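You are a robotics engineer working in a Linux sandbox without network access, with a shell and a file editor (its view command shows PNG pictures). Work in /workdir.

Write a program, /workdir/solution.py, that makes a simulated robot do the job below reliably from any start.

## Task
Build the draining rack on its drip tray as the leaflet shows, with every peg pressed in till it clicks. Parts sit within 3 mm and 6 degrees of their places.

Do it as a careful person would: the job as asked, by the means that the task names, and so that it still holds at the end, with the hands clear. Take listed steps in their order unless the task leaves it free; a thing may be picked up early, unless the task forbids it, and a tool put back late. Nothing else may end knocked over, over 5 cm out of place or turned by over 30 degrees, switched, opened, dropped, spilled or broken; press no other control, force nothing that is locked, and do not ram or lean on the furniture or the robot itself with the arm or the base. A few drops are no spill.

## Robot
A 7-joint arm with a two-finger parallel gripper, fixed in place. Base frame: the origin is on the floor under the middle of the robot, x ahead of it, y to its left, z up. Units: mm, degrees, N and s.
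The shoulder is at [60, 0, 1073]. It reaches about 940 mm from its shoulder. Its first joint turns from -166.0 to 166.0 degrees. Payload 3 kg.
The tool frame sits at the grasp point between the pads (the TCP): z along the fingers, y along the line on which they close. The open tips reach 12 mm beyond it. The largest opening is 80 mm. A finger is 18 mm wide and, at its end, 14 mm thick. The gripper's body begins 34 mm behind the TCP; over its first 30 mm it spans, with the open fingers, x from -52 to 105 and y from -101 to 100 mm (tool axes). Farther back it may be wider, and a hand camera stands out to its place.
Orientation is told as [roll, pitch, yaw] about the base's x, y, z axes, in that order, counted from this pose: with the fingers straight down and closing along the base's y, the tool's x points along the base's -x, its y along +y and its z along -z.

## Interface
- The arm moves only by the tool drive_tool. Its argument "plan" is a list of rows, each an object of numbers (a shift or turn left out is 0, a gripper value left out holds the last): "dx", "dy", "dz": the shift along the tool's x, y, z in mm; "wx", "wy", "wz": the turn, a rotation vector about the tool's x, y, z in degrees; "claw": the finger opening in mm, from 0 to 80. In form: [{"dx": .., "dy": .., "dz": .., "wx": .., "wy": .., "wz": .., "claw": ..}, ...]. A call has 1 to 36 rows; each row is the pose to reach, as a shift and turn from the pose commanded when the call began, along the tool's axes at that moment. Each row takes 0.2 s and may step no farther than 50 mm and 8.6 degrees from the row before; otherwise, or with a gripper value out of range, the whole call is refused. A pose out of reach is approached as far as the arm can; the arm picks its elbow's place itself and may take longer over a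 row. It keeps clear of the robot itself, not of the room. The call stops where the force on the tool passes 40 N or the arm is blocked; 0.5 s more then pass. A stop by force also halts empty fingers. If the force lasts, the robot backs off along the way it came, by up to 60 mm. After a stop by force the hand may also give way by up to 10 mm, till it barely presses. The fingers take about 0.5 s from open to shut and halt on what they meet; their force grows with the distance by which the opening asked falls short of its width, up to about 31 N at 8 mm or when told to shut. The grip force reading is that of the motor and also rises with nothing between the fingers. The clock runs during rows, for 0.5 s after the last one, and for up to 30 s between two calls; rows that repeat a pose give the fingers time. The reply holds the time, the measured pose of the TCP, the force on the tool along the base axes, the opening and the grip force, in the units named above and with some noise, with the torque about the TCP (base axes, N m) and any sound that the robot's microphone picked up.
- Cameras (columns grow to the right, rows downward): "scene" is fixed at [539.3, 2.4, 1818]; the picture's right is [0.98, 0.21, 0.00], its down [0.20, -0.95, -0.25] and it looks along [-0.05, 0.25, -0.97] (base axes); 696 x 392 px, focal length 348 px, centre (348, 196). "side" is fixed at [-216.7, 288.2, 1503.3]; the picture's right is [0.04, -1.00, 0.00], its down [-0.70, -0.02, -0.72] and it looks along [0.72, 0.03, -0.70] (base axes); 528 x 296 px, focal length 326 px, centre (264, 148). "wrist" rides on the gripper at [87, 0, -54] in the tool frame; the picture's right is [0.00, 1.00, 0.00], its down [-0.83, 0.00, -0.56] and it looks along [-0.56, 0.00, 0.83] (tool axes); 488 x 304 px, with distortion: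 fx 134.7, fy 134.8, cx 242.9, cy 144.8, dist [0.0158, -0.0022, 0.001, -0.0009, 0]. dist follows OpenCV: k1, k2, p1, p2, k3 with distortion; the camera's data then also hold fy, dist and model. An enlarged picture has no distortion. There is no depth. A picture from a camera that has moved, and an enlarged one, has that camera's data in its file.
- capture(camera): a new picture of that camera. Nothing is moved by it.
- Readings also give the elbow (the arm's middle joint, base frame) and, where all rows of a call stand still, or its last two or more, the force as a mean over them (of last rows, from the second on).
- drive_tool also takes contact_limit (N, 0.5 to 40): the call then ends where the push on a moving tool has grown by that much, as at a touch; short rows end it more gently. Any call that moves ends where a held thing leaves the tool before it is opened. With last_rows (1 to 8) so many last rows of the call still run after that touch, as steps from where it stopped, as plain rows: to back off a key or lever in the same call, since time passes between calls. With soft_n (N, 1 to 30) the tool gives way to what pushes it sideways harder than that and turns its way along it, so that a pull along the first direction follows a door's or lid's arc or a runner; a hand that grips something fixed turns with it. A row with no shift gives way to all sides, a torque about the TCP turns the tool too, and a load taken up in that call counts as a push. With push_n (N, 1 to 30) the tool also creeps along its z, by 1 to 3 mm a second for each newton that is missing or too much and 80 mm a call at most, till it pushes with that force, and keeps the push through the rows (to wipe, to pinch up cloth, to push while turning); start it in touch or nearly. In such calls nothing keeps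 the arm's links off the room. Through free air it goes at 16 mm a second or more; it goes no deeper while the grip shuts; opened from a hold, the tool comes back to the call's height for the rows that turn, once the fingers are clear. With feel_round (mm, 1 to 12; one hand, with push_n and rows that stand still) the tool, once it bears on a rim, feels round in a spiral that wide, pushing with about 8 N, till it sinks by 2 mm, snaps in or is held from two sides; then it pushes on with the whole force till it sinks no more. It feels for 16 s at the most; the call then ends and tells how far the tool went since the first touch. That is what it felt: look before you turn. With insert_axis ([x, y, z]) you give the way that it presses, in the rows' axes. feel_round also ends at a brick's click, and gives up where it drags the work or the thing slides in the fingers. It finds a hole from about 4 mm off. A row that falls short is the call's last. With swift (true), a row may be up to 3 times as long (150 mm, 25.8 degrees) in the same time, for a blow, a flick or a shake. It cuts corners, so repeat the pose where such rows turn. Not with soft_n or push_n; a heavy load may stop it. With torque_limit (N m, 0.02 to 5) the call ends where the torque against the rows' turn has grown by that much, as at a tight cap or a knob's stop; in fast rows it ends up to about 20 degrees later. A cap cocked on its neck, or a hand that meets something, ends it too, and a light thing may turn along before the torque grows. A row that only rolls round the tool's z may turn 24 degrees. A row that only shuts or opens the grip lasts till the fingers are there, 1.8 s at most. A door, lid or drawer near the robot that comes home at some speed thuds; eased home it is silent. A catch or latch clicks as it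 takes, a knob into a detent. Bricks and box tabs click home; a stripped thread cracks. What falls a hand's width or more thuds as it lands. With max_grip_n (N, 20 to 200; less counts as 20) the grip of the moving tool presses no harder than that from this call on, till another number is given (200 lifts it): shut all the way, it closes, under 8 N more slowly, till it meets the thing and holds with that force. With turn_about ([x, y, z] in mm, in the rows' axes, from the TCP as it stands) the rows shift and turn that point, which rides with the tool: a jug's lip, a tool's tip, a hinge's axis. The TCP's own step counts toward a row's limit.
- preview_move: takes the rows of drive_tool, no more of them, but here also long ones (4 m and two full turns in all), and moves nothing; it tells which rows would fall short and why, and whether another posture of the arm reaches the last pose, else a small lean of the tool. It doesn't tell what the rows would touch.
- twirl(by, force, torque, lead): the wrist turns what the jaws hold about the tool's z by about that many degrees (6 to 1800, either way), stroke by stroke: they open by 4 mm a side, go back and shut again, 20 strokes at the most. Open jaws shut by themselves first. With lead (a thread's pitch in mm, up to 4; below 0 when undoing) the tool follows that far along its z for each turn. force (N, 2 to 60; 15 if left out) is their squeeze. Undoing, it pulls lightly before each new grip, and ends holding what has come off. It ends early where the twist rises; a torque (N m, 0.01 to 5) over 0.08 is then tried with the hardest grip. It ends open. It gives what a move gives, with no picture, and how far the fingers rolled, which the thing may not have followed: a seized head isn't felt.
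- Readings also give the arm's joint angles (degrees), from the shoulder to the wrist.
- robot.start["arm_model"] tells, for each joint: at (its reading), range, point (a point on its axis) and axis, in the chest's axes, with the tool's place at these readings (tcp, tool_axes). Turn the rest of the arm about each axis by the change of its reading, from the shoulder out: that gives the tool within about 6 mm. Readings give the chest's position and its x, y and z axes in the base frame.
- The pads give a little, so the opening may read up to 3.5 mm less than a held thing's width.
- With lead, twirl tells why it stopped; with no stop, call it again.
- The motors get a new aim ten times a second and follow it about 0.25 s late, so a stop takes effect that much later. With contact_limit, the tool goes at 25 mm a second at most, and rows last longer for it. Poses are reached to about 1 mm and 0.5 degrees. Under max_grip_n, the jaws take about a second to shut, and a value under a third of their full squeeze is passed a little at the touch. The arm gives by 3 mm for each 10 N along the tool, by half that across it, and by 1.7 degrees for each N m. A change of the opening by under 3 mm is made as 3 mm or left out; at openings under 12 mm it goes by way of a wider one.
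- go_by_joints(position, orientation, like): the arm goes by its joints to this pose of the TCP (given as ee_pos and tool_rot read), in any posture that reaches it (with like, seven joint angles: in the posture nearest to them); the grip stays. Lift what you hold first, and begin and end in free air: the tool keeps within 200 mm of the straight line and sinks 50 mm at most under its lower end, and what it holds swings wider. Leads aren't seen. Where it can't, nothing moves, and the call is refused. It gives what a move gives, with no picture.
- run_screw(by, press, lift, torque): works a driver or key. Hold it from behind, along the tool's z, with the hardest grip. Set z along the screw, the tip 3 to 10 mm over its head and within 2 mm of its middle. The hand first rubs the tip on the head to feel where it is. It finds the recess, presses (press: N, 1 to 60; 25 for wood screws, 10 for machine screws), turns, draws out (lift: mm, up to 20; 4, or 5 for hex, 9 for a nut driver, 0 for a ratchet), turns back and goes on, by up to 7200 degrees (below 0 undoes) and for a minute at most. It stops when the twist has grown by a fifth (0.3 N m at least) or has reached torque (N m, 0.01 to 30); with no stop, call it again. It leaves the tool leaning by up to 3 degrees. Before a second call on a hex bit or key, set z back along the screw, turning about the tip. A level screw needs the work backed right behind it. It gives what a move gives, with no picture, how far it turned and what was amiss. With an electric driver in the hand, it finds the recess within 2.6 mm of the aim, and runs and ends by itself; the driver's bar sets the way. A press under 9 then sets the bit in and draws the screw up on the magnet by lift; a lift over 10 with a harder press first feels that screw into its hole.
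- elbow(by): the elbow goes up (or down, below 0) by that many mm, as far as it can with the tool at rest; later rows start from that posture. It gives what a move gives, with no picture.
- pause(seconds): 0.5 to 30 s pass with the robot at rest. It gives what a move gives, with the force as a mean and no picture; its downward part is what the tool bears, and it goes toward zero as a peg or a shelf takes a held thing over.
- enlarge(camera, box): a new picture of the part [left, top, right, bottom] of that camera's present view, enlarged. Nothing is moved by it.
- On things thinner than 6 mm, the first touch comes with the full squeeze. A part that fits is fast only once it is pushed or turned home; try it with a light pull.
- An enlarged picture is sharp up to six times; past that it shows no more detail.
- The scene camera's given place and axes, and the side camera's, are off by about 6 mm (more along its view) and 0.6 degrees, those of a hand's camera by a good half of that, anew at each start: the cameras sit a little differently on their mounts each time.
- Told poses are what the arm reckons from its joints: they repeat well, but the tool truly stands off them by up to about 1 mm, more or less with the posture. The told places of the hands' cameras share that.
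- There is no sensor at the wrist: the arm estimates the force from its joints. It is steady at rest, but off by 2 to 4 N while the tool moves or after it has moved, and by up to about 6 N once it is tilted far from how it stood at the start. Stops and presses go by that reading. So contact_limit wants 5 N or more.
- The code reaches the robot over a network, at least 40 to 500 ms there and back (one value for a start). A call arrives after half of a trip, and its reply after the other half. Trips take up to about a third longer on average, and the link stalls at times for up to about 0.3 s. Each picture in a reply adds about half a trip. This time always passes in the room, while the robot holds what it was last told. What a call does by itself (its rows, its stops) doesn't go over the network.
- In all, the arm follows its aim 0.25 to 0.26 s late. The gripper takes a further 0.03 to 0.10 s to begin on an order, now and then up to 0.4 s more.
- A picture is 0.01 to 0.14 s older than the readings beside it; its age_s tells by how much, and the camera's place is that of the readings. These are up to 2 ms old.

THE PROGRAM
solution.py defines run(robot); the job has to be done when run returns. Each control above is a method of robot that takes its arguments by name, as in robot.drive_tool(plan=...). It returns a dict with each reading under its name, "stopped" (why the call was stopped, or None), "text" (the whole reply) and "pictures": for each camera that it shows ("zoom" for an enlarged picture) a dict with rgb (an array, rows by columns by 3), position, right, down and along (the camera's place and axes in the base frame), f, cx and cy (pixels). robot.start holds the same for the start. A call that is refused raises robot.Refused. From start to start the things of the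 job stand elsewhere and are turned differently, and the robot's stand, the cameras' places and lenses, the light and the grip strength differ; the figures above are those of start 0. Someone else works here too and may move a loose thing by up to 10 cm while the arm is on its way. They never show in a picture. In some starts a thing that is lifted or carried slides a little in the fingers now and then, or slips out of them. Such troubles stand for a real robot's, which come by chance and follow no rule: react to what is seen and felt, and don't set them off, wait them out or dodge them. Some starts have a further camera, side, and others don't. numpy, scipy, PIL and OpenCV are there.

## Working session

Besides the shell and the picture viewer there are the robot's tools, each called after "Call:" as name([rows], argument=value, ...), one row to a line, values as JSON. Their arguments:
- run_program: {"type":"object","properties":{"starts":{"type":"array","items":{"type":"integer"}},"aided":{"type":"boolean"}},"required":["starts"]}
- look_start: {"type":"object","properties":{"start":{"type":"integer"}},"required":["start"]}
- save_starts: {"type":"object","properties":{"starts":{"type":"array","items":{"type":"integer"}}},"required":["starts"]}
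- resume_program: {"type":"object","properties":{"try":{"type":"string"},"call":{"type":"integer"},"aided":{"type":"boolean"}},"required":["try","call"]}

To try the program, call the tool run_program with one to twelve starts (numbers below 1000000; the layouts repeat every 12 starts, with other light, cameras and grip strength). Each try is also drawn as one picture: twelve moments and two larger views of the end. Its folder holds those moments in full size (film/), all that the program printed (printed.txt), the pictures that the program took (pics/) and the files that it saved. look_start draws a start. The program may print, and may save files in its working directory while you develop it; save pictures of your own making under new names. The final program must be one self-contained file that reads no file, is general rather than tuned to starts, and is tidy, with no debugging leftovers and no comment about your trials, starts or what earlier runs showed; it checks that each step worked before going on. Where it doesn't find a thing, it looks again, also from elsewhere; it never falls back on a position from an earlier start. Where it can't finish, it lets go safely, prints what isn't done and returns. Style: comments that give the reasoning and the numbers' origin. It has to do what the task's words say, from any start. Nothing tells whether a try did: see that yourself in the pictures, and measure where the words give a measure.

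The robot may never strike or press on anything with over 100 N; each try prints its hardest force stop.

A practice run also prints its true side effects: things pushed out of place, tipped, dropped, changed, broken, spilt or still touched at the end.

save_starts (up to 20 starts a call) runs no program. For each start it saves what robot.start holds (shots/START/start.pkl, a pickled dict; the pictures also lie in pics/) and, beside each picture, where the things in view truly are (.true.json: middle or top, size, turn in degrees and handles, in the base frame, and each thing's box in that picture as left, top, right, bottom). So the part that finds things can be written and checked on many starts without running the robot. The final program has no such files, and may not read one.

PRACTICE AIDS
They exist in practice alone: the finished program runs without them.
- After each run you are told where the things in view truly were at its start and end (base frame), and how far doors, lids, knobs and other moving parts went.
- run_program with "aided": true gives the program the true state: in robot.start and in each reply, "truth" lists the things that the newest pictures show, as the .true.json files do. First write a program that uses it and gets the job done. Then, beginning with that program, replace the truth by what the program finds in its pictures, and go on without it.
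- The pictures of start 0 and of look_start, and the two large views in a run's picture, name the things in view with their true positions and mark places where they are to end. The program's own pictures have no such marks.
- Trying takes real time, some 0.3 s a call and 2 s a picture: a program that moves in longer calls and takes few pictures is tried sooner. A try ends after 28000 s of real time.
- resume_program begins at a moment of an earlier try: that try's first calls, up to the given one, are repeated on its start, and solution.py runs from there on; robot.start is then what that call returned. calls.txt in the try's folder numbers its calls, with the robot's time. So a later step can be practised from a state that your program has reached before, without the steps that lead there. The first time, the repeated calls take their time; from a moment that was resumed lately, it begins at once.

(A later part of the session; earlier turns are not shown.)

```bash
cd /workdir; cat src/p5_job.py
```

```text
# ------------------------------------------------------------------------------------------------ job

@dataclass(eq=False)
class Part:
    kind: Kind
    pose: np.ndarray
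    seated: bool = False
    strayed: bool = False  # it fell or was moved, so a peg may have changed ends
    blocked: bool = False  # the hand found no way to it
    doubted: bool = False  # things were jostled since it was last seen in its seat


@dataclass(eq=False)
class Seat:
    kind: Kind
    offset: np.ndarray  # the part's pose there, from the one part that carries it, else from the tray
    on: tuple = ()      # the seats of the parts that carry it
    part: Part = None   # known once it has been in there

    @property
    def filled(self):
        return self.part is not None and self.part.seated


def leaflet():
    """The seats in the order of the leaflet's steps; of the rails the one by the ring gets its pegs first."""
    bearers = [Seat(BEARER, pose((u, 0, 13), 90 * Z)) for u in (SEAT_U, -SEAT_U)]
    rails = [Seat(RAIL, pose((0, v, 25)), tuple(bearers)) for v in (NOTCH_V, -NOTCH_V)]
    pegs = [Seat(PEG, pose((u, 0, PEG_IN_RAIL)), (rail,)) for rail in rails for u in HOLES]
    pot = Seat(POT, pose((*RING, 45)))
    tall_pegs = [Seat(TALL_PEG, pose((*socket, 65))) for socket in SOCKETS]
    return [*bearers, *rails, *pegs, pot, Seat(DIVIDER, DIVIDER_IN_POT, (pot,)), *tall_pegs]


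class Job:
    BENCH_Z = 750  # about the height of the bench; the tray's own is then measured
    # An empty hand travels this high over the tray: above the tallest part, even one that was moved.
    SAFE_HEIGHT = 165
    # Shifts away from the robot, the smallest first, for a pose in free air that is too far or too near.
    DETOURS = np.array(sorted(range(-400, 201, 20), key=abs))

    def __init__(self, robot):
        self.robot, self.arm = robot, Arm(robot)
        self.camera = Camera()
        self.lens = robot.start["pictures"]["wrist"]
        self.eye = inv(self.arm.pose) @ View(self.lens, self.camera).told  # in the tool's frame
        self.tray, self.parts, self.seats = None, [], leaflet()
        self.load = None      # the held part and its pose in the tool's frame
        self.jostled = False  # whether the loose tray may have been pushed since it was last measured
        self.mirages = []     # where a search has looked in vain: such places come last in the next one
        self.rng = np.random.default_rng(0)

    def others(self, part):
        return [other for other in self.parts if other is not part]

    def room(self, without=None):
        return HeightMap(self.tray, self.others(without))

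    def on_tray(self, part):
        u, v, _ = apply(inv(self.tray) @ part.pose, part.kind.shape.skin(8)).T
        return HeightMap.within(u, v, TRAY_AREA, 10).any()

    def carrier(self, seat):
        """The shape and the measured pose, made level, of what a seat is reckoned from."""
        if len(seat.on) != 1:
            return FITTINGS, self.tray
        part = seat.on[0].part
        return part.kind.shape, pose(part.pose[:3, 3], turn_of(part.pose)[2] * Z)

    def target(self, seat):
        return self.carrier(seat)[1] @ seat.offset

    # ---- moving and looking

    def travel(self, goal, claw=None):
        """Up, across and down, over all that is known."""
        arm, height = self.arm, 0
        if self.tray is not None:
            openings = np.linspace(arm.width, arm.width if claw is None else claw, 3)
            points = [HAND.skin(12), *both_fingers(FINGER.skin(7), openings)]
            if self.load:
                points.append(apply(self.load[1], self.load[0].kind.shape.skin(8)))
            way = np.vstack([arm.aim[None], arm.path(goal, 12, 3)])
            touching = way[:, 2, 3] - self.room(self.load and self.load[0]).clearance(way, np.vstack(points), 20)
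            if self.load and self.carry(way, touching):
                return
            height = max(touching.max() + 15, 0 if self.load else self.tray[2, 3] + self.SAFE_HEIGHT)
        (*rise, top), (*descent, over) = self.climb(arm.aim, height), self.climb(goal, height)
        for via in (*rise, top)[1:]:
            arm.go(via)
        arm.go(over, claw)
        for via in descent[::-1]:
            arm.go(via)

    def carry(self, way, touching):
        """Carries a part along a way, no higher than need be: one that slips from high up bounces off the table.

        touching is the height at which it would touch something, for each pose. False: that is out of reach.
        """
        heights = np.minimum(touching + MOST_SLIDE + 3, touching.max() + 15)
        heights[[0, -1]] = np.maximum(heights[[0, -1]], way[[0, -1], 2, 3])
        steps = np.arange(len(way))
        heights = (heights - 12 * abs(steps - steps[:, None])).max(1)  # ramps, no steeper than about 45 degrees
        poses = raised(way, heights - way[:, 2, 3])
        if np.isinf(self.arm.solve(poses)[1]).any():
            return False
        self.arm.go(poses[0])
        self.arm.follow(poses[1 + len(poses) % 2::2])
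        self.arm.go(way[-1])
        return True

    def climb(self, T, height):
        """The way from T straight up to this height. If that is out of reach, it bends after 100 mm."""
        if height < T[2, 3] + 1:
            return [T]
        top = raised(T, height - T[2, 3])
        if height < T[2, 3] + 100 or np.isfinite(self.arm.solve(top[None])[1][0]):
            return [T, top]
        outward = about(Z, self.arm.bearing(top[:3, 3]))[:3, 0]
        return [T, raised(T, 100), self.arm.eased(pose(np.outer(self.DETOURS, outward)) @ top)]

    def shoot(self, points=None, zoom=4):
        """A wrist picture from where the hand is: of all that it sees, or closed in on these points."""
        size = np.array(self.lens["rgb"].shape[1::-1])
        middle, share = size / 2, 1
        if points is not None:
            seen = apply(inv(self.arm.pose @ self.eye), points)
            pixels = (self.lens["cx"], self.lens["cy"]) + self.lens["f"] * seen[:, :2] / np.maximum(seen[:, 2:], 10)
            low, high = np.clip(pixels.min(0) - 14, 0, size), np.clip(pixels.max(0) + 14, 0, size)
            share = np.clip(np.max((high - low) / size), 1 / zoom, 1)
            middle = np.clip((low + high) / 2, share * size / 2, size - share * size / 2)
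        box = np.r_[middle - share * size / 2, middle + share * size / 2]
        reply = self.arm.listen(self.robot.enlarge(camera="wrist", box=[int(round(edge)) for edge in box]))
        return View(reply["pictures"]["zoom"], self.camera, self.arm.pose, self.arm.width)

    def hover(self, point, height, ahead=0, aside=0, yaw=0, lean=0, claw=80):
        """Takes the hand over a point, the camera on the robot's side; or as near to that as it can."""
        bearing = self.arm.bearing(point)
        shifts = self.DETOURS
        offsets = np.c_[ahead + shifts, np.full(len(shifts), aside), height + np.maximum(-shifts, 0) / 3]
        poses = pose(point, bearing * Z) @ pose(offsets, yaw * Z) @ about(Y, -lean) @ DOWN
        if self.tray is not None:
            short = self.tray[2, 3] + self.SAFE_HEIGHT - poses[:, 2, 3]
            poses = self.over_all(raised(poses, np.maximum(short, 0)), claw)
        self.travel(self.arm.eased(poses), claw)
        self.arm.square_up()

    def over_all(self, poses, opening):
        """The poses, raised where need be so that the hand stays 30 mm clear of all that is known."""
        hand = np.vstack([HAND.skin(12), both_fingers(FINGER.skin(7), opening)])
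        return raised(poses, np.maximum(30 - self.room().clearance(poses, hand, 30), 0))

    def look(self, part, T, yaw=0):
        """Two close views, 110 mm apart, of a part that is thought to be at T."""
        corners = apply(T, np.vstack(part.kind.shape.pieces))
        top = np.r_[T[:2, 3], corners[:, 2].max()]
        offsets = corners - top
        radii = norm(offsets[:, :2], axis=1)
        facing = about(Z, self.arm.bearing(top))[:3, :3]
        # Views from along a lying part would tell little of its height: they are taken across it.
        across = np.cross(Z, offsets[radii.argmax()]) / radii.max() if radii.max() > 35 else facing[:, 1]
        nearer = 1 if (self.arm.pose[:3, 3] - top) @ across > 0 else -1
        views = []
        for side in (nearer, -nearer):
            ahead, aside, _ = 55 * side * across @ facing
            self.hover(top, 85 + 0.7 * radii.max(), ahead, aside, yaw)
            views.append(self.shoot(corners))
            views[-1].cover(self.others(part))
        return views

    # ---- finding things

    def find_tray(self):
        """Finds the tray from the ceiling, then from above it, and calibrates the wrist camera on it."""
        arm, middle = self.arm, np.array([[np.mean(TRAY_AREA[0]), 0, 0]])
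        for swivel in (0, -70, 70):  # the arm may hide too much: then it swings aside
            if swivel:
                aside = about(Z, arm.bearing(arm.pose[:3, 3]) + swivel)
                self.travel(pose(arm.shoulder) @ aside @ pose((400, 0, 50)) @ DOWN)
            size = self.robot.start["pictures"]["scene"]["rgb"].shape
            view = View(self.robot.enlarge(camera="scene", box=[0, 0, size[1], size[0]])["pictures"]["zoom"], Camera())
            axis = view.pose[:3, 2]
            centre = view.pose[:3, 3] + axis * (self.BENCH_Z - view.pose[2, 3]) / axis[2]
            likeness, rough = match_tray(view, centre, 600, 8, (330, 130), range(0, 360, 5), [self.BENCH_Z])
            if likeness < 0.45:
                continue
            centre = apply(rough, middle)[0]
            self.hover(centre, 300, ahead=-40)
            wide = self.shoot()
            yaws = turn_of(rough)[2] + np.add.outer((0, 180), range(-8, 9, 2)).ravel()
            likeness, tray = match_tray(wide, centre, 130, 3, (40, 40), yaws, self.BENCH_Z + np.arange(-48, 49, 8))
            if likeness < 0.65:
                continue
            self.tray = tray
            # Views from different distances, sides and leans tell the camera's errors from the tray's place.
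            centre, corners = apply(tray, middle)[0], apply(tray, np.vstack(FITTINGS.pieces))
            views, pad_views = [self.shoot(corners)], []
            for height, ahead, yaw, lean in ((200, -70, 0, 25), (200, -20, 80, 0), (200, -20, -80, 0),
                                             (180, 30, 0, -22)):
                self.hover(centre, height, ahead, yaw=yaw, lean=lean)
                views.append(self.shoot(corners))
            for opening in (30, 70):  # leaning back, the camera has the white tray behind the pads
                self.hover(tray[:3, 3], 130, ahead=-45, lean=-22, claw=opening)
                pad_views.append(self.shoot(apply(arm.pose, both_fingers(FINGER.skin(7), opening))))
            self.camera.white = tray_white(views, tray)
            self.tray, match = calibrate(views, pad_views, tray)
            if match.support > 0.7:
                arm.bench = self.tray
                return
            self.tray, self.camera.mount = None, pose()
        raise Trouble("the tray was not found")

    def track_tray(self):
        """Measures the tray anew if it may have been pushed. What sits on it has gone along."""
        if not self.jostled:
            return
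        corners, views = apply(self.tray, np.vstack(FITTINGS.pieces)), []
        for aside in (-50, 50):
            self.hover(corners.mean(0), 200, -20, aside)
            views.append(self.shoot(corners))
            views[-1].cover(self.parts)
        tray, match = fit_pose(views, FITTINGS, self.tray, np.diag((5.0, 5, 0.3, 0, 0, 2)), (10, 8, 6, 4, 2.5, 1.5))
        move, self.jostled = tray @ inv(self.tray), False
        for part in self.parts:
            part.doubted = True
        # Two views are good to about 1 mm, so a smaller change is no news.
        if match.support > 0.6 and norm((apply(move, corners) - corners)[:, :2], axis=1).max() > 1.5:
            move[2, 3] = 0
            self.tray = move @ self.tray
            for part in self.parts:
                if part.seated:
                    part.pose = move @ part.pose

    def survey(self, spots, yaw=0, height=290):
        """Wide views from high over these places in the tray's frame."""
        views = []
        for spot in apply(self.tray, np.array(spots, float)):
            self.hover(spot, height, ahead=-50, yaw=yaw)
            views.append(self.shoot(apply(pose(spot, self.arm.bearing(spot) * Z),
                                          block((-200, 230), (-280, 280), (0,)))))
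        return views

    def survey_bench(self, again=False):
        along = np.arange(-420, 600, 190) + 95 * again
        if norm(self.arm.pose[:3, 3] - apply(self.tray, 600 * X[None])) < 600:
            along = along[::-1]
        return self.survey([(u, 40 if again else -30, 0) for u in along], yaw=40 * again)

    def confirm(self, part, guess):
        """Looks closely where the part may be, and takes its pose from that if it is there."""
        room, views = self.room(part), self.look(part, guess)
        for pot in self.others(part):
            if part.kind is DIVIDER and pot.kind is POT and norm((pot.pose - guess)[:2, 3]) < 30:
                shape, T, match = measure_seated(views, DIVIDER, pot.pose @ DIVIDER_IN_POT)
                if is_there(views, shape, T, match):
                    part.pose = T
                    return True
        T, match = measure(views, part.kind, guess, room)
        if 0.55 < match.support < 0.76:  # in doubt: glare and shadows fall differently from another side
            views += self.look(part, T, yaw=60)
            T, match = max((measure(views, part.kind, start, room) for start in (guess, T)),
                           key=lambda item: item[1].quality)
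        taken = any(other.kind.shape.distance(apply(inv(other.pose), T[None, :3, 3]))[0] < 2
                    for other in self.others(part) if other.kind is not POT)  # by a part that is known already
        if taken or not is_there(views, part.kind.shape, T, match):
            return False
        before, part.pose = part.pose, T
        known = before is not None and norm((T - before)[:3, 3]) < 25 and angle(T[:3, 2], before[:3, 2]) < 45
        if abs(T[2, 2]) > 0.9 and part.kind is POT:
            part.pose = T if (T[2, 2] > 0) == mouth_up(views, T) else T @ UPSIDE_DOWN
        elif part.kind in (PEG, POT) and not known and not self.tell_ends(part):
            part.pose = before
            return False
        return True

    def tell_ends(self, part):
        """Looks at both ends of a peg or pot that has fallen, from 45 degrees above, to see which is its foot.

        Gives False for what seemed to be a pot but has no dark mouth.
        """
        part.strayed, T = True, part.pose
        if abs(T[2, 2]) > 0.9:  # a peg that still stands is taken to be the right way up
            part.pose = T @ UPSIDE_DOWN if T[2, 2] < 0 else T
            return True
        bearing, scores = self.arm.bearing(T[:3, 3]), []
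< truncated lines 288-414 >
...ds in; the holder is 20 deep
        self.travel(raised(target @ inv(self.load[1]), height + 20))
        self.check_hold()
        tool = self.tool_for(target)
        if norm(turn_of(tool @ inv(self.arm.pose))) > 5:
            self.travel(raised(tool, height + 20))
        self.arm.settle(raised(tool, height))
        return tool

    def let_go(self, opening):
        arm, (part, in_hand) = self.arm, self.load
        if arm.push > 6:  # the arm gives by 0.3 mm for each newton, and would spring down
            arm.slide(0.3 * (arm.push - 3) * Z)
        part.pose, self.load = arm.pose @ in_hand, None
        arm.grip(opening)
        arm.slide(Planner(arm, self.room(part)).run_up(arm.pose, opening))

    def put_down(self, target):
        """Stands or lays the part on the board, lowering it till it touches."""
        self.line_up(target, 10)
        self.arm.slide(-(10 + MOST_SLIDE) * Z, 6, stride=3)
        self.let_go(min(80, self.arm.width + 24))

    def shove(self, part, start, shift):
        """Pushes a lying peg along with the shut fingers."""
        arm = self.arm
        self.travel(raised(start, 35), 0)
        for aside in (0, 1.5, -1.5):  # the groove in the holder is only 4 wider than the fingers
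            arm.settle(raised(start @ pose(aside * X), 25))
            if not arm.slide(-25 * Z, 8, stride=5):
                break
        else:
            raise Trouble("the fingers met something")
        self.jostled = True
        before = arm.pose
        arm.slide(shift, 10, stride=8)
        part.pose = pose((arm.pose - before)[:3, 3] - 4 * shift / norm(shift)) @ part.pose
        arm.slide(-3 * shift / norm(shift))

    def bear_down(self, tool, short, force):
        """Steps down till there is a click, a push of this force, or the tool is so far short of this pose.

        Steps of 2.5 mm add 8 N at most. They push straighter than push_n does, and unlike a stop at a
        touch, after which the hand gives way, they tell the true depth. Gives the height left over.
        """
        arm = self.arm
        for _ in range(24):
            if arm.clicked or arm.pose[2, 3] - tool[2, 3] < short or arm.push > force:
                break
            arm.slide(-2.5 * Z)
        return arm.pose[2, 3] - tool[2, 3]

    def rock(self, tool, short, pull):
        """Shifts the pressing hand a little to each side, first the way it is pulled, till it drops so far.

        That frees a peg which friction keeps hanging on its chamfer. Tells whether it dropped.
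        """
        arm, start = self.arm, self.arm.aim
        ways = about(Z, np.degrees(np.arctan2(pull[1], pull[0])) + np.array([0, 90, 180, 270]))[:, :3, 0]
        for shift in (*(1.7 * ways), np.zeros(3)):
            arm.slide(shift + (start - arm.aim)[:3, 3])
            if arm.pose[2, 3] - tool[2, 3] < short:
                return True
        return False

    def set_in(self, seat):
        """Lowers a part that fits loosely into its seat, feeling for the way in if it meets an edge."""
        arm, entry = self.arm, self.load[0].kind.entry
        for _ in range(3):
            tool = self.line_up(self.target(seat), entry + 7)
            unloaded = arm.push
            arm.slide((tool[2, 3] - MOST_SLIDE - arm.aim[2, 3]) * Z, 8, stride=5)
            proud = self.bear_down(tool, 2, unloaded + 9)
            if proud > 4:  # edges are met 7 mm or more over the seat
                self.jostled = True
                arm.drive([pose()] * 5, push_n=10, feel_round=5, insert_axis=(-arm.pose[2, :3]).tolist())
                proud = self.bear_down(tool, 2, unloaded + 9)
            if proud <= 4:
                return self.let_go(min(80, arm.width + Planner.RELEASE))
            arm.slide(max(0, entry - 15 - proud) * Z)
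        raise Trouble("it would not go in")

    def press_in(self, seat):
        """Presses the held peg into its hole; with a hand that leans too much, only stands it in there.

        Its chamfer finds the hole from 2 mm off. Feeling round would tilt it in the fingers, so after a
        miss the aim is put right by a picture. A peg that hangs on its chamfer pops in at about 10 N,
        its catch takes 15 N, and at about 23 N it slides in the fingers.
        """
        arm, (part, in_hand), target = self.arm, self.load, self.target(seat)
        entry, tool = part.kind.entry, target @ inv(in_hand)
        offset = part.kind.foot(part.pose) - part.kind.foot(target)
        if norm(offset[:2]) < 4 and offset[2] < entry - 3:  # it stands in its hole already, maybe askew
            arm.go(raised(tool, max(offset[2], 5)))
        else:
            tool = self.line_up(target, entry + 4)
        straight = angle(tool[:3, 2], -Z) < Planner.PRESS_LEAN
        for attempt in range(8):
            unloaded = arm.force
            entered = (self.bear_down(tool, 7, unloaded[2] + 12) < entry - 5.5  # the catch begins 5 short of the seat
                       or self.rock(tool, entry - 5.5, arm.force - unloaded))
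            if entered and straight:
                self.bear_down(tool, -MOST_SLIDE, unloaded[2] + 24)
            if arm.clicked:
                break
            view, match = self.check_hold()
            held = arm.pose @ self.load[1]
            proud = held[2, 3] - target[2, 3]
            on_rim, rim_match = measure_miss(view, part.kind, held, target)
            if proud < entry - 6 and (entered or match.detail > rim_match.detail + 0.05):
                if proud < 2.5 and part.strayed:
                    self.load = part, self.load[1] @ UPSIDE_DOWN
                    raise Trouble("it met no catch, so it is upside down")
                break
            self.load, self.jostled = (part, inv(arm.pose) @ on_rim), True
            aim = measure_seat(view, target, *self.carrier(seat))  # in one picture, both share its errors
            arm.slide((arm.pose[2, 3] + 4 - arm.aim[2, 3]) * Z)
            # Where pictures don't help, ever wider random tries do.
            tool = self.tool_for(pose(self.rng.normal(0, 0.3 * attempt, 3) * (1, 1, 0)) @ aim)
            arm.settle(raised(tool, entry + 4))
        else:
            raise Trouble("its hole was not found")
        self.let_go(arm.width + Planner.RELEASE)
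        if straight and not arm.clicked:
            raise Trouble("it did not click")

    def is_seated(self, part, seat):
        """Whether the part is seen in its seat, from any of three sides."""
        self.track_tray()
        part.doubted, target = False, self.target(seat)
        for yaw in (0, 60, -60):
            views = self.look(part, target, yaw)
            shape, T, match = measure_seated(views, part.kind, target)
            if is_there(views, shape, T, match) and (part.kind is not POT or mouth_up(views, T)):
                part.pose = T
                if part.kind.is_at(T, target):
                    return True
        return False

    def stays(self, part):
        """Whether a part is in its seat, as far as is known; if that is in doubt it is looked at again."""
        if part.seated and part.doubted:
            part.seated = self.is_seated(part, next(seat for seat in self.seats if seat.part is part))
        return part.seated

    def free_hand(self):
        """After trouble: puts a held part down on the nearest free spot, or else right where it is."""
        arm = self.arm
        if arm.holding:
            part, in_hand = self.load
            part.pose = arm.pose @ in_hand
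            with suppress(Trouble):
                self.put_down(Planner(arm, self.room(part)).parking(part, in_hand, arm.width))
        if arm.holding:
            with suppress(Trouble):
                arm.slide((self.tray[2, 3] + TABLE_Z - arm.pose[2, 3]) * Z, 6, stride=2)
                self.let_go(min(80, arm.width + 24))
        if self.load:  # it fell, somewhere under the hand
            part, in_hand = self.load
            T = arm.pose @ in_hand
            part.pose, self.load = raised(T, -self.room(part).lift(T, part.kind.shape.skin(8))), None

    # ---- the job

    def insert(self, part, seat):
        """Puts the held part into its seat. Tells whether it is home, and not just stood there."""
        if part.kind.clicks:
            self.press_in(seat)
            return self.arm.clicked
        self.set_in(seat)
        if not self.is_seated(part, seat):
            raise Trouble("it is not seen in its place")
        return True

    def book(self, part, seat):
        """Notes that the part is home."""
        seat.part, part.seated, self.arm.clicked = part, True, False
        if part.kind.clicks:
            part.pose = self.target(seat)
        if part.kind is PEG:  # from now on it is a piece of its rail
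            rail = seat.on[0].part
            rail.kind = RAILS[RAILS.index(rail.kind) + 1]
            self.parts.remove(part)

    def bring(self, part, seat=None, avoid=()):
        """Brings a part into its seat, or else aside, trying again after trouble. False: there is no way to."""
        failures = 0
        for _ in range(30):
            try:
                self.track_tray()
                if seat and not all(self.stays(under.part) for under in seat.on):
                    return False
                if not self.stays(part):
                    self.locate(part)
                target = seat and self.target(seat)
                if seat and part.kind.is_at(part.pose, target) and (
                        self.arm.clicked if part.kind.clicks else self.is_seated(part, seat)):
                    return True  # it went home in the very move that went wrong
                self.arm.clicked = False
                self.notice_changes(part)
                planner = Planner(self.arm, self.room(part))
                plan = planner.plan(part, target, avoid, failures)
                if plan is None:
                    stroke = planner.shove(part)
                    if stroke is None:
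                        return False
                    self.shove(part, *stroke)
                    continue
                self.take(part, plan)
                part.seated = part.blocked = False
                if not plan.final:
                    self.put_down(plan.target)
                if seat is None or plan.final and self.insert(part, seat):
                    return True
            except Trouble as trouble:
                print(f"{part.kind.name}: {trouble}")
                self.free_hand()
                self.jostled |= self.on_tray(part)
                failures += trouble.gravity
                if failures >= 10:
                    break
        raise Trouble(f"a {part.kind.name} could not be brought to its place")

    def resting_on(self, part):
        """The parts that sit loosely on this one."""
        return [seat.part for seat in self.seats
                if seat.filled and not seat.kind.clicks and any(under.part is part for under in seat.on)]

    def obstacles(self, part, target):
        """As few parts as will do that have to go for this one to get to the target, the uppermost first."""
        def feasible(gone):
            planner = Planner(self.arm, HeightMap(self.tray, [p for p in self.others(part) if p not in gone]))
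            return planner.plan(part, target) is not None or planner.shove(part) is not None

        seated = [seat.part for seat in self.seats if seat.filled and not seat.kind.clicks]
        gone = seated + [other for other in self.others(part) if not other.seated]
        if not feasible(gone):
            raise Trouble(f"there is no way to take a {part.kind.name}")
        for other in list(gone):  # what is built already is the first to be let off
            rest = [third for third in gone if third is not other]
            far = min(norm((other.pose - T)[:2, 3]) for T in (part.pose, target)) > 400
            if not any(other in self.resting_on(third) for third in rest) and (far or feasible(rest)):
                gone = rest
        return gone[::-1]

    def make_way(self, part, seat):
        """Puts aside what keeps the hand from a part; if that was built already, then the part as well."""
        target = self.target(seat)
        obstacles = self.obstacles(part, target)
        dismantled = any(other.seated for other in obstacles)
        for other in obstacles:
            if not self.resting_on(other):
                self.bring(other, avoid=(part.pose[:3, 3], target[:3, 3]))
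        if dismantled:
            self.bring(part)

    def choose(self, seat):
        """The part for a seat. One that fell on the tray comes first, as every further peg hems it in more;
        then upright ones, which leaves room to turn the others over."""
        owned = [other.part for other in self.seats]
        free = [part for part in self.parts if part.kind is seat.kind and part not in owned]
        return seat.part or min(free, key=lambda part: (not self.on_tray(part), part.blocked, part.pose[2, 2] < 0.9))

    def fill_seats(self):
        """Always goes on with the first empty seat, so what had to come off again is put back in its turn."""
        for _ in range(len(self.seats) + 20):
            seat = next((seat for seat in self.seats if not seat.filled), None)
            if seat is None:
                return
            part = self.choose(seat)
            if self.resting_on(part):
                self.bring(self.resting_on(part)[-1])
            elif self.bring(part, seat):
                self.book(part, seat)
            elif all(under.filled for under in seat.on):
                part.blocked = True
                if self.on_tray(part) or self.choose(seat).blocked:  # else its fellows go first, and make room
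                    self.make_way(part, seat)

    def inspect(self):
        """Looks once more at the parts that only their weight holds in place. Tells whether all are there."""
        for seat in self.seats:
            if seat.filled and not seat.kind.clicks:
                seat.part.seated = self.is_seated(seat.part, seat)
        return all(seat.filled for seat in self.seats)

    def build(self):
        self.find_tray()
        self.find_parts()
        for _ in range(2):
            self.fill_seats()
            if self.inspect():
                return

    def withdraw(self):
        self.free_hand()
        if self.tray is not None:
            self.hover(self.tray[:3, 3], 300, ahead=-150)

    def report(self):
        empty = Counter(seat.kind.name for seat in self.seats if not seat.filled)
        if not empty:
            return "The rack is built, and every peg has clicked."
        return "Not in place: " + ", ".join(f"{count} x {name}" for name, count in empty.items())


def run(robot):
    job = Job(robot)
    for stage in (job.build, job.withdraw):
        try:
            stage()
        except Exception as trouble:  # whatever went wrong, the hand is still freed and the outcome told
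            print(f"Stopped: {trouble}")
    print(job.report())
```

```bash
cd /workdir; sed -n 130,142p runs/050_start13211/log.txt; grep -n "see divider" runs/05*_start*/log.txt runs/039*/log.txt runs/040*/log.txt | grep "17[0-9]\.[0-9] *4[0-9]" | awk '{print $1, $(NF-1)}' | head -60; sed -n 286,416p src/p5_job.py
```

```text
437   670        ['contact_limit'] z 825.0 F [0.1, 0.4, -0.5] w 54.4 ['TOUCH']
446   683   see pot True [173.   44.8  45. ] up[0.0, 0.01, 1.0] s0.78 d0.80 n988 c0.75 ERR[-0.4  0.   1.1] tilt 0/0 v037_pot
446   683 BRING divider seat 13
450   688   see divider True [425.7 -44.7  47. ] up[-0.0, -0.0, 1.0] s0.87 d0.88 n376 c0.87 ERR[-0.2 -0.5  1.1] tilt 0/0 yaw 27.2/27 v038_divider
451   688 PLAN divider lean 0>0 grip [-0. -0. 47.] open 38 FINAL [173.   44.8  58. ] up[0.0, 0.0, 1.0]
462   706   CARRY True [124, 140, 140, 140, 140, 140, 158, 182, 206, 206, 206, 218]
463   706   hold d [-0.7 -0.   0.4] [-0.1 -0.5  0. ] s0.77 d0.84 fits1 n 136 w 13.0 ERR[0.9 0.8 1.2] tilt 0/0 yaw 0.4/-4 EXP[0.4 0.3 1.6] tilt 0/0 yaw 0.4/-4 v039_hold
465   708        ['contact_limit'] z 859.4 F [-0.3, 0.7, 2.8] w 13.0 ['TOUCH']
472   723   see divider True [173.2  43.7  58. ] up[0.0, -0.0, 1.0] s0.91 d0.92 n355 c0.75 ERR[-0.1  0.1  1.1] tilt 0/0 yaw -4.6/-4 v040_divider
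472   723 BRING tall peg seat 14
476   728   see tall peg True [280.6  93.8  58. ] up[0.0, 0.0, 1.0] s0.89 d0.87 n345 c0.72 ERR[-0.5 -0.1  1.1] tilt 0/0 v041_tallpeg
477   728 PLAN tall peg lean 0>0 grip [ 0.  0. 46.] open 41 FINAL [150. -55.  65.] up[0.0, 0.0, 1.0]
488   747   CARRY True [150, 155, 179, 203, 215, 215, 191, 167, 159]
runs/050_start13200/log.txt:174:614 -0.1/0
runs/050_start13202/log.txt:132:464 0.1/0
runs/050_start13202/log.txt:154:554 0.0/0
runs/050_start13203/log.txt:152:508 -0.6/-1
runs/050_start13203/log.txt:175:600 -0.5/-1
runs/050_start13205/log.txt:152:506 0.3/0
runs/050_start13205/log.txt:178:596 0.3/0
runs/050_start13207/log.txt:139:490 -0.1/0
runs/050_start13207/log.txt:162:581 -0.2/0
runs/050_start13208/log.txt:159:573 0.2/0
runs/050_start13211/log.txt:138:472 -4.6/-4
runs/050_start13211/log.txt:162:563 -4.2/-4
runs/050_start13217/log.txt:143:507 0.2/0
runs/050_start13217/log.txt:166:598 0.1/0
runs/039_start8400/log.txt:134:528 -1.7/-2
runs/039_start8400/log.txt:154:616 -1.7/-2
runs/039_start8401/log.txt:168:591 -2.8/-3
runs/039_start8401/log.txt:193:681 -2.8/-3
runs/039_start8402/log.txt:137:510 -1.3/-1
runs/039_start8402/log.txt:158:599 -1.3/-1
runs/039_start8403/log.txt:136:492 0.8/1
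runs/039_start8403/log.txt:160:583 0.9/1
runs/039_start8404/log.txt:128:517 1.3/1
runs/039_start8404/log.txt:149:608 1.3/1
runs/039_start8405/log.txt:134:507 -0.7/-1
runs/039_start8405/log.txt:156:596 -0.7/-1
runs/039_start8406/log.txt:128:476 -0.6/-1
runs/039_start8406/log.txt:152:565 -0.5/-1
runs/039_start8407/log.txt:119:461 -0.4/0
runs/039_start8407/log.txt:140:550 -0.4/0
runs/039_start8408/log.txt:136:547 -0.2/0
runs/039_start8409/log.txt:129:481 -0.8/-1
runs/039_start8409/log.txt:149:570 -0.7/-1
runs/039_start8411/log.txt:132:461 -3.5/-3
runs/039_start8411/log.txt:157:551 -3.5/-3
runs/040_start8401/log.txt:129:463 0.3/0
runs/040_start8401/log.txt:154:554 0.3/0
runs/040_start8410/log.txt:146:506 -0.3/0
runs/040_start8410/log.txt:172:598 -0.2/0
runs/040_start9605/log.txt:146:529 -0.1/0
runs/040_start9605/log.txt:169:620 -0.1/0
            return True
        bearing, scores = self.arm.bearing(T[:3, 3]), []
        yaw = (np.degrees(np.arctan2(T[1, 2], T[0, 2])) - bearing) % 180 - 90  # the hand's length along the part
        detours = pose(np.outer(self.DETOURS, about(Z, bearing)[:3, 0]))
        for end in (T @ UPSIDE_DOWN, T):
            above = pose(T[:3, 3] + 140 * end[:3, 2] * (1, 1, 0) + 55 * Z, (bearing + yaw) * Z) @ pose(60 * X) @ DOWN
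            self.travel(self.arm.eased(self.over_all(detours @ above, 80)), 80)
            corners = part.kind.shape.pieces[0]
            view = self.shoot(apply(end, corners[corners[:, 2] > 0]), zoom=6)
            view.cover(self.others(part))
            seen, _ = fit_pose([view], part.kind.shape, end, freedom(end, (0.7, 0.7, 0.7), (0.5, 0.5, 0)), (2, 1))
            scores.append(footness(view, seen) if part.kind is PEG else mouth_shade([view], seen))
        if scores[1] > scores[0]:
            part.pose = T @ UPSIDE_DOWN
        return part.kind is PEG or min(scores) <= MOUTH_SHADE

    def search(self, part, views, near=None):
        for view in views:
            view.cover(self.others(part))
        found = candidates(views, part.kind, self.room(part), near)
        if part.kind.clicks:  # a peg may also have rolled close beside or under another part
            found += candidates(views, part.kind, HeightMap(self.tray, []), near)
        if part.kind is POT and all(score < 0.6 for _, score in found):  # an open mouth scores more
            found += fallen_pots(views, self.room(part), near)
        least = 0.04 if part.kind.clicks else 0.3  # a peg is only 6 pixels wide in these views
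        likeliest = []
        for T, score in sorted(found, key=lambda item: -item[1]):
            if score > least and all(norm((T - other)[:3, 3]) > 15 for other in likeliest):
                likeliest.append(T)
        likeliest.sort(key=lambda T: sum(norm(T[:3, 3] - spot) < 20 for spot in self.mirages))
        for T in likeliest[:3]:
            if self.confirm(part, T):
                return True
            self.mirages.append(T[:3, 3])
        return False

    def locate(self, part):
        """Finds a part afresh: where it was last, then round there and all over the bench, each in two ways."""
        if self.confirm(part, part.pose):
            return
        last = part.pose[:3, 3]
        spot = apply(inv(self.tray), last[None])[0] * (1, 1, 0)
        if not (self.search(part, self.survey([spot - 80 * X, spot + 80 * X]), last)
                or self.search(part, self.survey([spot - 40 * Y, spot + 80 * Y], 60, 200), last)
                or self.search(part, self.survey_bench()) or self.search(part, self.survey_bench(again=True))):
            raise Lost("it was not found")

    def find_parts(self):
        """Pegs are looked for in their holder when their turn comes; all other parts lie anywhere."""
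        for kind, rows, half in ((PEG, HOLDER_PLATE_V, 40), (TALL_PEG, [HOLDER_TALL_V], 65)):
            self.parts += [Part(kind, self.tray @ pose((u, v, BOARD_Z + half))) for v in rows for u in HOLDER_U]
        missing = [POT, DIVIDER, RAIL, RAIL, BEARER, BEARER]
        for again in (False, True):
            views = self.survey_bench(again)
            for kind in list(missing):
                part = Part(kind, None)
                if self.search(part, views):
                    self.parts.append(part)
                    missing.remove(kind)
            if not missing:
                return
        raise Trouble("not found: " + ", ".join(kind.name for kind in missing))

    def notice_changes(self, part):
        """Loose parts nearby that are no longer where they were are found again, so as not to hit them."""
        view = self.shoot()
        for other in self.others(part):
            if not other.seated and not other.kind.clicks and norm((other.pose - part.pose)[:3, 3]) < 330:
                view.cover(self.others(other))
                T, match = fit_pose([view], other.kind.shape, other.pose, np.diag((2.0, 2, 0, 0, 0, 1)), (4, 3))
                if match.length > 25 and match.support < 0.45:
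                    self.locate(other)

    # ---- handling

    def take(self, part, plan):
        arm, shape, planner = self.arm, part.kind.shape, Planner(self.arm, self.room(part))
        run_up = planner.run_up(plan.pick, plan.opening)
        start = pose(run_up) @ plan.pick
        # A last look, with the finger tips clear of the part: it may have been moved meanwhile.
        above = raised(start, max(0, apply(part.pose, shape.skin(8))[:, 2].max() + 25 - start[2, 3]))
        self.travel(above, plan.opening)
        view = self.shoot(apply(part.pose, shape.skin(8)))
        view.cover(self.others(part))
        T, match = realigned([view], part.kind, *fit_pose([view], shape, part.pose, np.diag((2, 2, 0.3, 0.3, 0.3, 1))))
        if match.length > 40 and (match.support < 0.5 or norm((T - part.pose)[:3, 3]) > 4):
            raise Trouble("it is no longer where it was")
        if above[2, 3] > start[2, 3] + 1 and arm.slide((start - arm.aim)[:3, 3], 10):
            raise Trouble("the hand met something")
        arm.settle(start)
        if arm.slide(-run_up, 10) and norm((arm.pose - plan.pick)[:3, 3]) > 3:
            arm.slide(run_up / 2)
            raise Trouble("the fingers met something")
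        if planner.rests_on_tips(plan.pick, plan.opening) and not arm.state["stopped"]:
            arm.slide(-3 * Z, 6, stride=1)  # a thin part that lies flat needs the tips right down on the bench
        if part.kind.on_rim(inv(plan.in_hand)):
            arm.slide(-1.2 * Z)  # about 4 N keep the tips from riding up on the peg
        self.jostled |= self.on_tray(part)
        arm.grip(0)
        if arm.state["stopped"]:  # tips that drag on the bench can jam
            arm.slide(1.2 * Z)
            arm.grip(0)
        if not plan.width - 3.5 < arm.width < plan.width + 2:  # the pads give by up to 3.5
            arm.grip(plan.opening)
            raise Trouble("the fingers did not close on it as they should")
        offset = (inv(arm.pose) @ plan.pick)[:3, 3] * (1, 0, 1)  # across the pads it has been centred
        arm.holding, self.load = True, (part, pose(offset) @ plan.in_hand)

    def check_hold(self):
        """Sees how the part truly sits in the fingers. Gives the view, and how well that pose matches it."""
        part, in_hand = self.load
        expected = self.arm.pose @ in_hand
        view = self.shoot(np.vstack(apply(raised(expected, (0, -MOST_SLIDE)), part.kind.shape.skin(8))))
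        view.cover()
        T, match = measure_hold(view, part.kind, expected)
        self.load = part, inv(view.tool) @ T
        return view, match

    def tool_for(self, target):
        """The tool's pose for having the held part at the target."""
        part, in_hand = self.load
        tool = target @ inv(in_hand)
        if not Planner(self.arm, self.room(part)).allows(raised(tool, 2), self.arm.width + 6):
            raise Trouble("it has slid too far in the fingers")
        return tool

    def line_up(self, target, height):
        """Carries the part to so high above a pose. Gives the tool's pose for having it there."""
        self.arm.slide(25 * Z)  # slowly out of whatever it stands in; the holder is 20 deep
        self.travel(raised(target @ inv(self.load[1]), height + 20))
        self.check_hold()
```

```bash
cd /workdir; cat src/p1_geometry.py
```

```text
"""Builds the draining rack on its drip tray, in the order of the leaflet.

The tray is found in the scene camera; everything else is measured with the wrist camera, by fitting
the outlines of models to enlarged pictures. Each part is looked at afresh before it is taken, and again
in the fingers before it goes in. A peg is in when it is heard to click, any other part when it is seen
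in its place. A part that can't be taken in a way that also seats it (it lies on its side, or is far
off) is first put down in a better pose; what keeps the hand from a part is put aside, and back later.

Units are mm, degrees and N. Poses are 4 x 4 matrices in the base frame unless said otherwise.
"""
import itertools
from collections import Counter
from contextlib import suppress
from dataclasses import dataclass
from functools import cached_property

import cv2
import numpy as np
from scipy.linalg import block_diag
from scipy.ndimage import gaussian_filter1d
from scipy.spatial import ConvexHull
from scipy.spatial.transform import Rotation

inv = np.linalg.inv
norm = np.linalg.norm
X, Y, Z = np.eye(3)


class Trouble(Exception):
    """A step went wrong, but may be tried again."""

    gravity = 1  # how many of a part's ten tries it uses up


class Lost(Trouble):
    """A search all over the bench was in vain."""

    gravity = 3


# ---------------------------------------------------------------------------------------------- poses

def pose(shift=(0, 0, 0), turn=(0, 0, 0)):
    """The pose, or stack of poses, with this shift and this rotation vector."""
    shift, turn = np.broadcast_arrays(np.asarray(shift, float), np.asarray(turn, float))
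    T = np.zeros(shift.shape[:-1] + (4, 4))
    rotation = Rotation.from_rotvec(np.radians(turn).reshape(-1, 3)).as_matrix()
    T[..., :3, :3] = rotation.reshape(shift.shape[:-1] + (3, 3))
    T[..., :3, 3] = shift
    T[..., 3, 3] = 1
    return T


def frame(axes, origin):
    """The pose with these x, y and z axes."""
    T = pose(origin)
    T[:3, :3] = np.transpose(axes)
    return T


def about(axis, angles):
    return pose(turn=np.multiply.outer(angles, axis))


def turn_of(T):
    return Rotation.from_matrix(T[..., :3, :3]).as_rotvec(degrees=True)


def apply(T, points):
    return points @ np.swapaxes(T[..., :3, :3], -1, -2) + T[..., None, :3, 3]


def raised(T, height):
    return pose(np.multiply.outer(height, Z)) @ T


def nudged(T, step):
    """T shifted by step[:3] and turned about its own origin by step[3:], both in the outer axes."""
    moved = pose(turn=step[..., 3:]) @ T
    moved[..., :3, 3] = T[..., :3, 3] + step[..., :3]
    return moved


def angle(a, b):
    """The angle between unit vectors."""
    return np.degrees(np.arccos(np.clip(np.sum(a * b, -1), -1, 1)))


def swing(a, b):
    """The smallest rotation vector that takes the unit vector a to b."""
    axis = np.cross(a, b)
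    return axis / (norm(axis, axis=-1, keepdims=True) + 1e-12) * angle(a, b)[..., None]


DOWN = about(Y, 180)  # the tool at roll, pitch and yaw 0


# --------------------------------------------------------------------------------------------- shapes

def prism(profile, half_width):
    return np.array([(x, y, z) for x, z in profile for y in (-half_width, half_width)], float)


def block(xs, ys, zs):
    return np.array(list(itertools.product(xs, ys, zs)), float)


def lathe(profile, x=0, y=0):
    """A round body from (radius, height) pairs; with 36 sides it is true to 0.4 % of the radius."""
    a = np.radians(np.arange(0, 360, 10))
    return np.vstack([np.c_[x + r * np.cos(a), y + r * np.sin(a), np.full(len(a), z)] for r, z in profile])


class Shape:
    """A body of convex pieces with their colours. Marks are flat outlines on it: (corners, facing, colour)."""

    def __init__(self, pieces, colours=None, marks=()):
        self.pieces, self.marks = pieces, marks
        self.colours = colours if isinstance(colours, list) else [colours] * len(pieces)
        self.planes = [np.unique(ConvexHull(p).equations.round(6), axis=0) for p in pieces]
        self.skins = {}

    def lowest(self, T):
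        return apply(T, np.vstack(self.pieces))[..., 2].min(-1)

    def distance(self, points):
        """About how far the points are outside the body (inside: below 0)."""
        return np.min([(points @ p[:, :3].T + p[:, 3]).max(-1) for p in self.planes], axis=0)

    def skin(self, step):
        """Points all over the surface, about a step apart."""
        if step not in self.skins:
            points = []
            for piece, planes in zip(self.pieces, self.planes):
                ticks = [np.linspace(a, b, int(np.ceil((b - a) / step)) + 1)
                         for a, b in zip(piece.min(0), piece.max(0))]
                grid = np.stack(np.meshgrid(*ticks), -1).reshape(-1, 3)
                gaps = grid @ planes[:, :3].T + planes[:, 3]
                gap, normal = gaps.max(1), planes[gaps.argmax(1), :3]
                points.append((grid - gap[:, None] * normal)[abs(gap) < 0.6 * step])
            points = np.vstack(points)
            self.skins[step] = points[abs(self.distance(points)) < 0.3]
        return self.skins[step]


# All sizes below were measured by fitting these models to close pictures from many sides.

def notched_bar(half_length, notch, side):
    """The pieces of a 20 x 26 bar with two notches, 21.4 wide and 7 deep, above (side 1) or below."""
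    a, b, end = notch - 10.7, notch + 10.7, half_length
    outer = [(b, 6), (b, 11), (b + 2, 13), (end, 13), (end, 6)]
    middle = [(-a, 6), (-a, 11), (2 - a, 13), (a - 2, 13), (a, 11), (a, 6)]
    pieces = [block((-end, end), (-10, 10), (-13, 6)), prism(middle, 10),
              prism(outer, 10), prism(outer, 10) * (-1, 1, 1)]
    return [piece * (1, 1, side) for piece in pieces]


def bar_creases(half_length, notch, side):
    """The outlines of such a bar's flat face and of the three lands opposite, and its long side edges."""
    lands = [(-half_length, -notch - 12.7), (12.7 - notch, notch - 12.7), (notch + 12.7, half_length)]
    faces = [(xs, side) for xs in lands] + [((-half_length, half_length), -side)]
    return ([(block(xs, (-10, 10), (13 * up,)), up * Z, None) for xs, up in faces]
            + [(block(xs, (10 * y,), (13 * up,)), y * Y, None) for xs, up in faces for y in (-1, 1)])


SEAT_U, NOTCH_V, HOLES, PEG_IN_RAIL = 92, 42.5, (-63, -21, 21, 63), 38
RING, SOCKETS, DIVIDER_IN_POT = (173, 45), ((150, -55), (198, -55)), pose(13 * Z)

# Parts have their origin in their middle and z up as they stand in the rack.
BEARER_SHAPE = Shape(notched_bar(80, NOTCH_V, 1), "red wood", bar_creases(80, NOTCH_V, 1))
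RAIL_SHAPE = Shape(notched_bar(112, SEAT_U, -1), "pale wood",
                   bar_creases(112, SEAT_U, -1) + [(lathe([(6.3, 13)], x), Z, None) for x in HOLES])
# A peg only clicks with its foot down. The foot has a sharp chamfer; a plate peg's top is rounded.
FOOT = [(4.3, -40), (6, -37.7)]
PEG_SHAPE = Shape([lathe(FOOT + [(6, 37.6), (5.5, 39.1), (4, 40)])], "pale wood",
                  [(lathe([(4.5, 40 * end)]), end * Z, None) for end in (1, -1)])
TALL_PEG_SHAPE = Shape([lathe([(r, z - 25) for r, z in FOOT] + [(6, 40)]),
                        lathe([(6, 40), (8.5, 44), (8.5, 58), (5.8, 65)])],
                       ["pale wood", "green"], [(lathe([(5.8, 65)]), Z, None)])
# The pot's wall mirrors what is round it; only its mouth has a colour of its own.
POT_BODY = Shape([lathe([(27.5, -45), (27.5, 45)])], None,
                 [(lathe([(27.5, 45 * end)]), end * Z, None) for end in (1, -1)])
POT_SHAPE = Shape(POT_BODY.pieces, None, POT_BODY.marks + [(lathe([(25, 45)]), Z, "dark")])
POT_MOUTH = Shape([lathe([(23, 43), (23, 45)])], "dark")
DIVIDER_SHAPE = Shape([lathe([(24, -54), (24, -49)]),
                       block((-22, 22), (-1.5, 1.5), (-49, 30)), block((-1.5, 1.5), (-22, 22), (-49, 30)),
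                       lathe([(7, 30), (7, 51.6), (4.6, 54)])], "green")
# In the pot all mirrors green, so there only its knob and the tops of its fins are looked for, by brightness.
DIVIDER_TOP = Shape(DIVIDER_SHAPE.pieces[-1:], None,
                    [(apply(about(Z, yaw), block((9, 22), (-1.5, 1.5), (30,))), Z, None) for yaw in range(0, 360, 90)])


def tray_fittings():
    """The green brackets, ring and sockets on the tray."""
    def stop(gap, u, v, yaw):
        profile = [(gap, 0), (gap + 5, 0), (gap + 5, 10), (gap + 2, 10), (gap, 7)]
        return apply(pose((u, v, 0), yaw * Z), prism(profile, 7))

    pieces = [lathe([(32, 0), (32, 11.7)], *RING)]
    pieces += [lathe([(11, 0), (11, 18), (10, 19)], *socket) for socket in SOCKETS]
    for u, side in itertools.product((-SEAT_U, SEAT_U), (-1, 1)):
        pieces += [stop(10.65, u, 68 * side, 0), stop(10.65, u, 68 * side, 180), stop(80.7, u, 0, 90 * side)]
    return Shape(pieces, "green")


# The tray's frame: the origin on its floor under the rack's middle, u (x) toward the ring's end and
# v (y) toward the ring's side. The tray stands loose on the board that bears the peg holder, on a table.
# Areas are (u range, v range).
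FITTINGS = tray_fittings()
TRAY_AREA, RIM_Z = ((-115, 225), (-100, 100)), 7.5
BOARD_AREA, BOARD_Z = ((-375, 485), (-185, 149)), -7
TABLE_AREA, TABLE_Z = ((-565, 680), (-220, 300)), -22  # as far as a part may lie on it
ELBOW_ROOM = 690  # along u, either way: to the wall at one end, and the crockery on the next table at the other
HOLDER_U, HOLDER_PLATE_V, HOLDER_TALL_V = (280, 330), (-125, -70, -15, 40), 95
HOLDER = Shape([block((u - 14, u + 14), (-146, 116), (BOARD_Z, BOARD_Z + 16)) for u in HOLDER_U])

# The gripper in the tool frame: body, box on its back, camera, camera stalk and flange.
HAND = Shape([block((-22, 22), (-101, 101), (-100, -34)), block((-52, -20), (-20, 20), (-90, -35)),
              block((68, 108), (-18, 18), (-80, -35)),
              prism([(68, -60), (100, -80), (48, -150), (20, -130)], 12), lathe([(48, -160), (48, -100)])])
FINGER = Shape([block((-9, 9), (0, 14), (-8, 12)),
                np.vstack([block((-9, 9), (7, 14), (-8,)), block((-10, 10), (7, 26), (-20, -36))])])
FINGER_TIP = block((-9, 0, 9), range(0, 15, 2), (12,))


def both_fingers(points, opening):
    """Points of one finger, given from its pad's face, on both fingers at this opening (or openings)."""
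    one = points + np.multiply.outer(opening, Y / 2)[..., None, :]
    return np.concatenate([one, one * (1, -1, 1)], -2)


# ---------------------------------------------------------------------------------------- kinds of parts

def spread(points, count):
    """So many of the points, each as far as can be from the ones before."""
    chosen, gaps = [], norm(points - points.mean(0), axis=1)
    for _ in range(count):
        chosen.append(points[gaps.argmax()])
        gaps = np.minimum(gaps, norm(points - chosen[-1], axis=1))
    return np.array(chosen)


@dataclass(eq=False)
class Kind:
    name: str
    shape: Shape
    symmetries: np.ndarray  # turns that leave the part the same
    rests: list             # (turn from upright, cost of putting it down so or None) for each way it can lie
    holds: list             # (tool in the part's frame, width between the pads, cost)
    entry: float            # how far below the mouth of its seat it ends
    clicks: bool = False
    is_round: bool = False
    is_bar: bool = False
    telltale: Shape = None  # what to search for by colour, if not the whole shape

    def on_rim(self, tools):
        """Which of these holds keep the finger tips short of a round part's axis."""
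        return self.is_round & (norm(tools[..., :2, 3], axis=-1) > 12)

    def is_at(self, T, target):
        """Whether a part at T is within the task's 3 mm and 6 degrees of the target, with a degree to spare."""
        turns = norm(turn_of(inv(target) @ T @ self.symmetries), axis=1)
        turn = angle(T[:3, 2], target[:3, 2]) if self.is_round else turns.min()
        return norm((T - target)[:3, 3]) < 3 and turn < 5

    def foot(self, T):
        """The middle of the lower end, with the part at T."""
        return T[:3, 3] + T[:3, 2] * self.shape.lowest(UPRIGHT)

    @cached_property
    def probes(self):
        """For each colour: points where the part shows it, and points 8 mm off the part, where it doesn't."""
        shape, rng, probes = self.telltale or self.shape, np.random.default_rng(0), []
        for colour in dict.fromkeys(shape.colours):
            on = Shape([p for p, c in zip(shape.pieces, shape.colours) if c == colour]).skin(2)
            off = on + rng.normal(0, 7, on.shape)
            off = off[abs(shape.distance(off) - 8) < 2]
            probes.append((colour, spread(on, 40), spread(off, 40)))
        return probes

    @cached_property
    def grips(self):
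        """Holds that keep the part off the hand: poses (hold, symmetry, 4, 4), widths and costs."""
        tools, widths, costs = (np.array(column) for column in zip(*self.holds))
        skin = self.shape.skin(4)
        skin = skin[::max(1, len(skin) // 600)]
        fits = np.array([HAND.distance(apply(inv(tool), skin)).min() > 3 for tool in tools])
        return self.symmetries @ tools[fits, None], widths[fits], costs[fits]


MOST_SLIDE = 27  # a part that slides any farther in the fingers is out of them


def bar_holds(along):
    """Across either pair of faces, from any side, at several places, leans and depths."""
    holds = []
    for roll, x, sink, lean, flip in itertools.product(
            (0, 90, 180), along, (10, 5, 0, -3, -8), (-60, -45, -30, -15, 0, 15, 30, 45, 60), (0, 180)):
        height, width = (20, 26) if roll == 90 else (26, 20)
        if sink < 0 and (lean or abs(x) > 20):
            continue  # the very tips of the pads hold a bar only near its middle
        tool = about(X, roll) @ pose((x, 0, height / 2 - sink), lean * Y) @ about(Z, flip) @ DOWN
        holds.append((tool, width, abs(x) / 40 + {10: 0, 5: 0.4, 0: 0.9, -3: 1.4, -8: 6}[sink]))
    return holds


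def round_holds(width, heights, spins=(0,), short=0, leans=(*range(0, 60, 10), *range(60, 181, 15))):
    """Across a round part, at (height, cost) pairs along it, at leans from its axis, so far short of that axis."""
    return [(about(Z, spin) @ pose((side * short, 0, z), side * lean * Y) @ DOWN, width, cost)
            for (z, cost), spin, lean, side in itertools.product(heights, spins, leans, (1, -1))
            if side == 1 or lean % 180]


def tip_holds(width, heights, axis_height, leans=(60, 75, 90, 105, 120)):
    """For a thin part that lies on the bench: the finger tips, 18 wide and 12 long, stay 0.7 above that."""
    return [hold for lean in leans for hold in round_holds(
        width, heights, leans=[lean], short=np.dot((9, 12), abs(about(Z, lean)[:2, 0])) + 0.7 - axis_height)]


def pegged_rail(count):
    """A rail with its first pegs in. They keep the hand off its middle, but then one of them is a handle."""
    pegs = [pose((x, 0, PEG_IN_RAIL)) for x in HOLES[:count]]
    shape = Shape(RAIL_SHAPE.pieces + [apply(T, PEG_SHAPE.pieces[0].clip((-6, -6, -25), None)) for T in pegs],
                  "pale wood", RAIL_SHAPE.marks[:len(RAIL_SHAPE.marks) - len(HOLES)])
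    handles = round_holds(12, [(16, 0.5)], spins=(0, 180), leans=(0, 15, 30, 45))
    holds = RAIL.holds + [(T @ tool, width, cost) for T in pegs[1:3] for tool, width, cost in handles]
    return Kind("rail", shape, pose()[None], [(UPRIGHT, 0), (about(X, 90), 3), (about(X, -90), 3)],
                holds, RAIL.entry, is_bar=True)


ANY_TURN, QUARTER_TURNS, HALF_TURNS = (about(Z, np.arange(0, 360, step)) for step in (15, 90, 180))
UPRIGHT, LYING, UPSIDE_DOWN = pose(), about(Y, 90), about(X, 180)
BAR_RESTS = [(UPRIGHT, 0), (about(X, 90), 0), (UPSIDE_DOWN, 1), (about(Y, 90), 1)]

BEARER = Kind("bearer", BEARER_SHAPE, HALF_TURNS, BAR_RESTS, bar_holds((-65, -20, 0, 20, 65)), 10, is_bar=True)
RAIL = Kind("rail", RAIL_SHAPE, HALF_TURNS, BAR_RESTS, bar_holds((-72, -42, -20, 0, 20, 42, 72)), 14, is_bar=True)
RAILS = [RAIL] + [pegged_rail(count) for count in (1, 2, 3, 4)]
# Deep holds cost least: they keep a part that slides a little. A peg that lies along the tray's low rim
# can just be pinched with one finger resting on that rim.
PEG = Kind("plate peg", PEG_SHAPE, ANY_TURN, [(UPRIGHT, 3), (LYING, 0), (UPSIDE_DOWN, 4)],
           round_holds(12, [(12, 0), (20, 1), (30, 2), (0, 2), (-20, 2)])
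           + tip_holds(12, [(z, 3) for z in (30, 15, 0, -15, -30)], 6)
           + tip_holds(12, [(z, 6) for z in (25, 12, 0, -12, -25)], 6 - RIM_Z, leans=[90]),
           15, clicks=True, is_round=True)
TALL_PEG = Kind("tall peg", TALL_PEG_SHAPE, ANY_TURN, [(UPRIGHT, 3), (about(Y, 88.8), 0)],
                round_holds(17, [(46, 0), (52, 0.5)]) + round_holds(12, [(20, 1)])
                + tip_holds(17, [(50, 2)], 8.5) + tip_holds(12, [(15, 3), (-20, 3), (-50, 5)], 7),
                19, clicks=True, is_round=True)
POT = Kind("pot", POT_SHAPE, ANY_TURN, [(UPRIGHT, 0), (LYING, 2), (UPSIDE_DOWN, None)],
           round_holds(55, [(20, 0), (28, 0.3), (36, 0.7), (0, 1), (-30, 2)]) + round_holds(55, [(36, 1.5)], short=5)
           + round_holds(55, [(36, 1), (39, 2)], short=3, leans=(35, 45, 55)), 12, is_round=True, telltale=POT_MOUTH)
# A lying divider rests on its disc and on two fins, with the knob 5.5 degrees down. It is taken by its knob,
# or by its disc where the knob is hemmed in.
DIVIDER = Kind("divider", DIVIDER_SHAPE, QUARTER_TURNS,
               [(UPRIGHT, 0), (about(Y, 95.5) @ about(Z, 45), 0)],
               round_holds(14, [(47, 0)], range(0, 90, 15))
               + round_holds(48, [(-51.5, 4)], (30, 45, 60), leans=range(60, 121, 15)), 86)
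```

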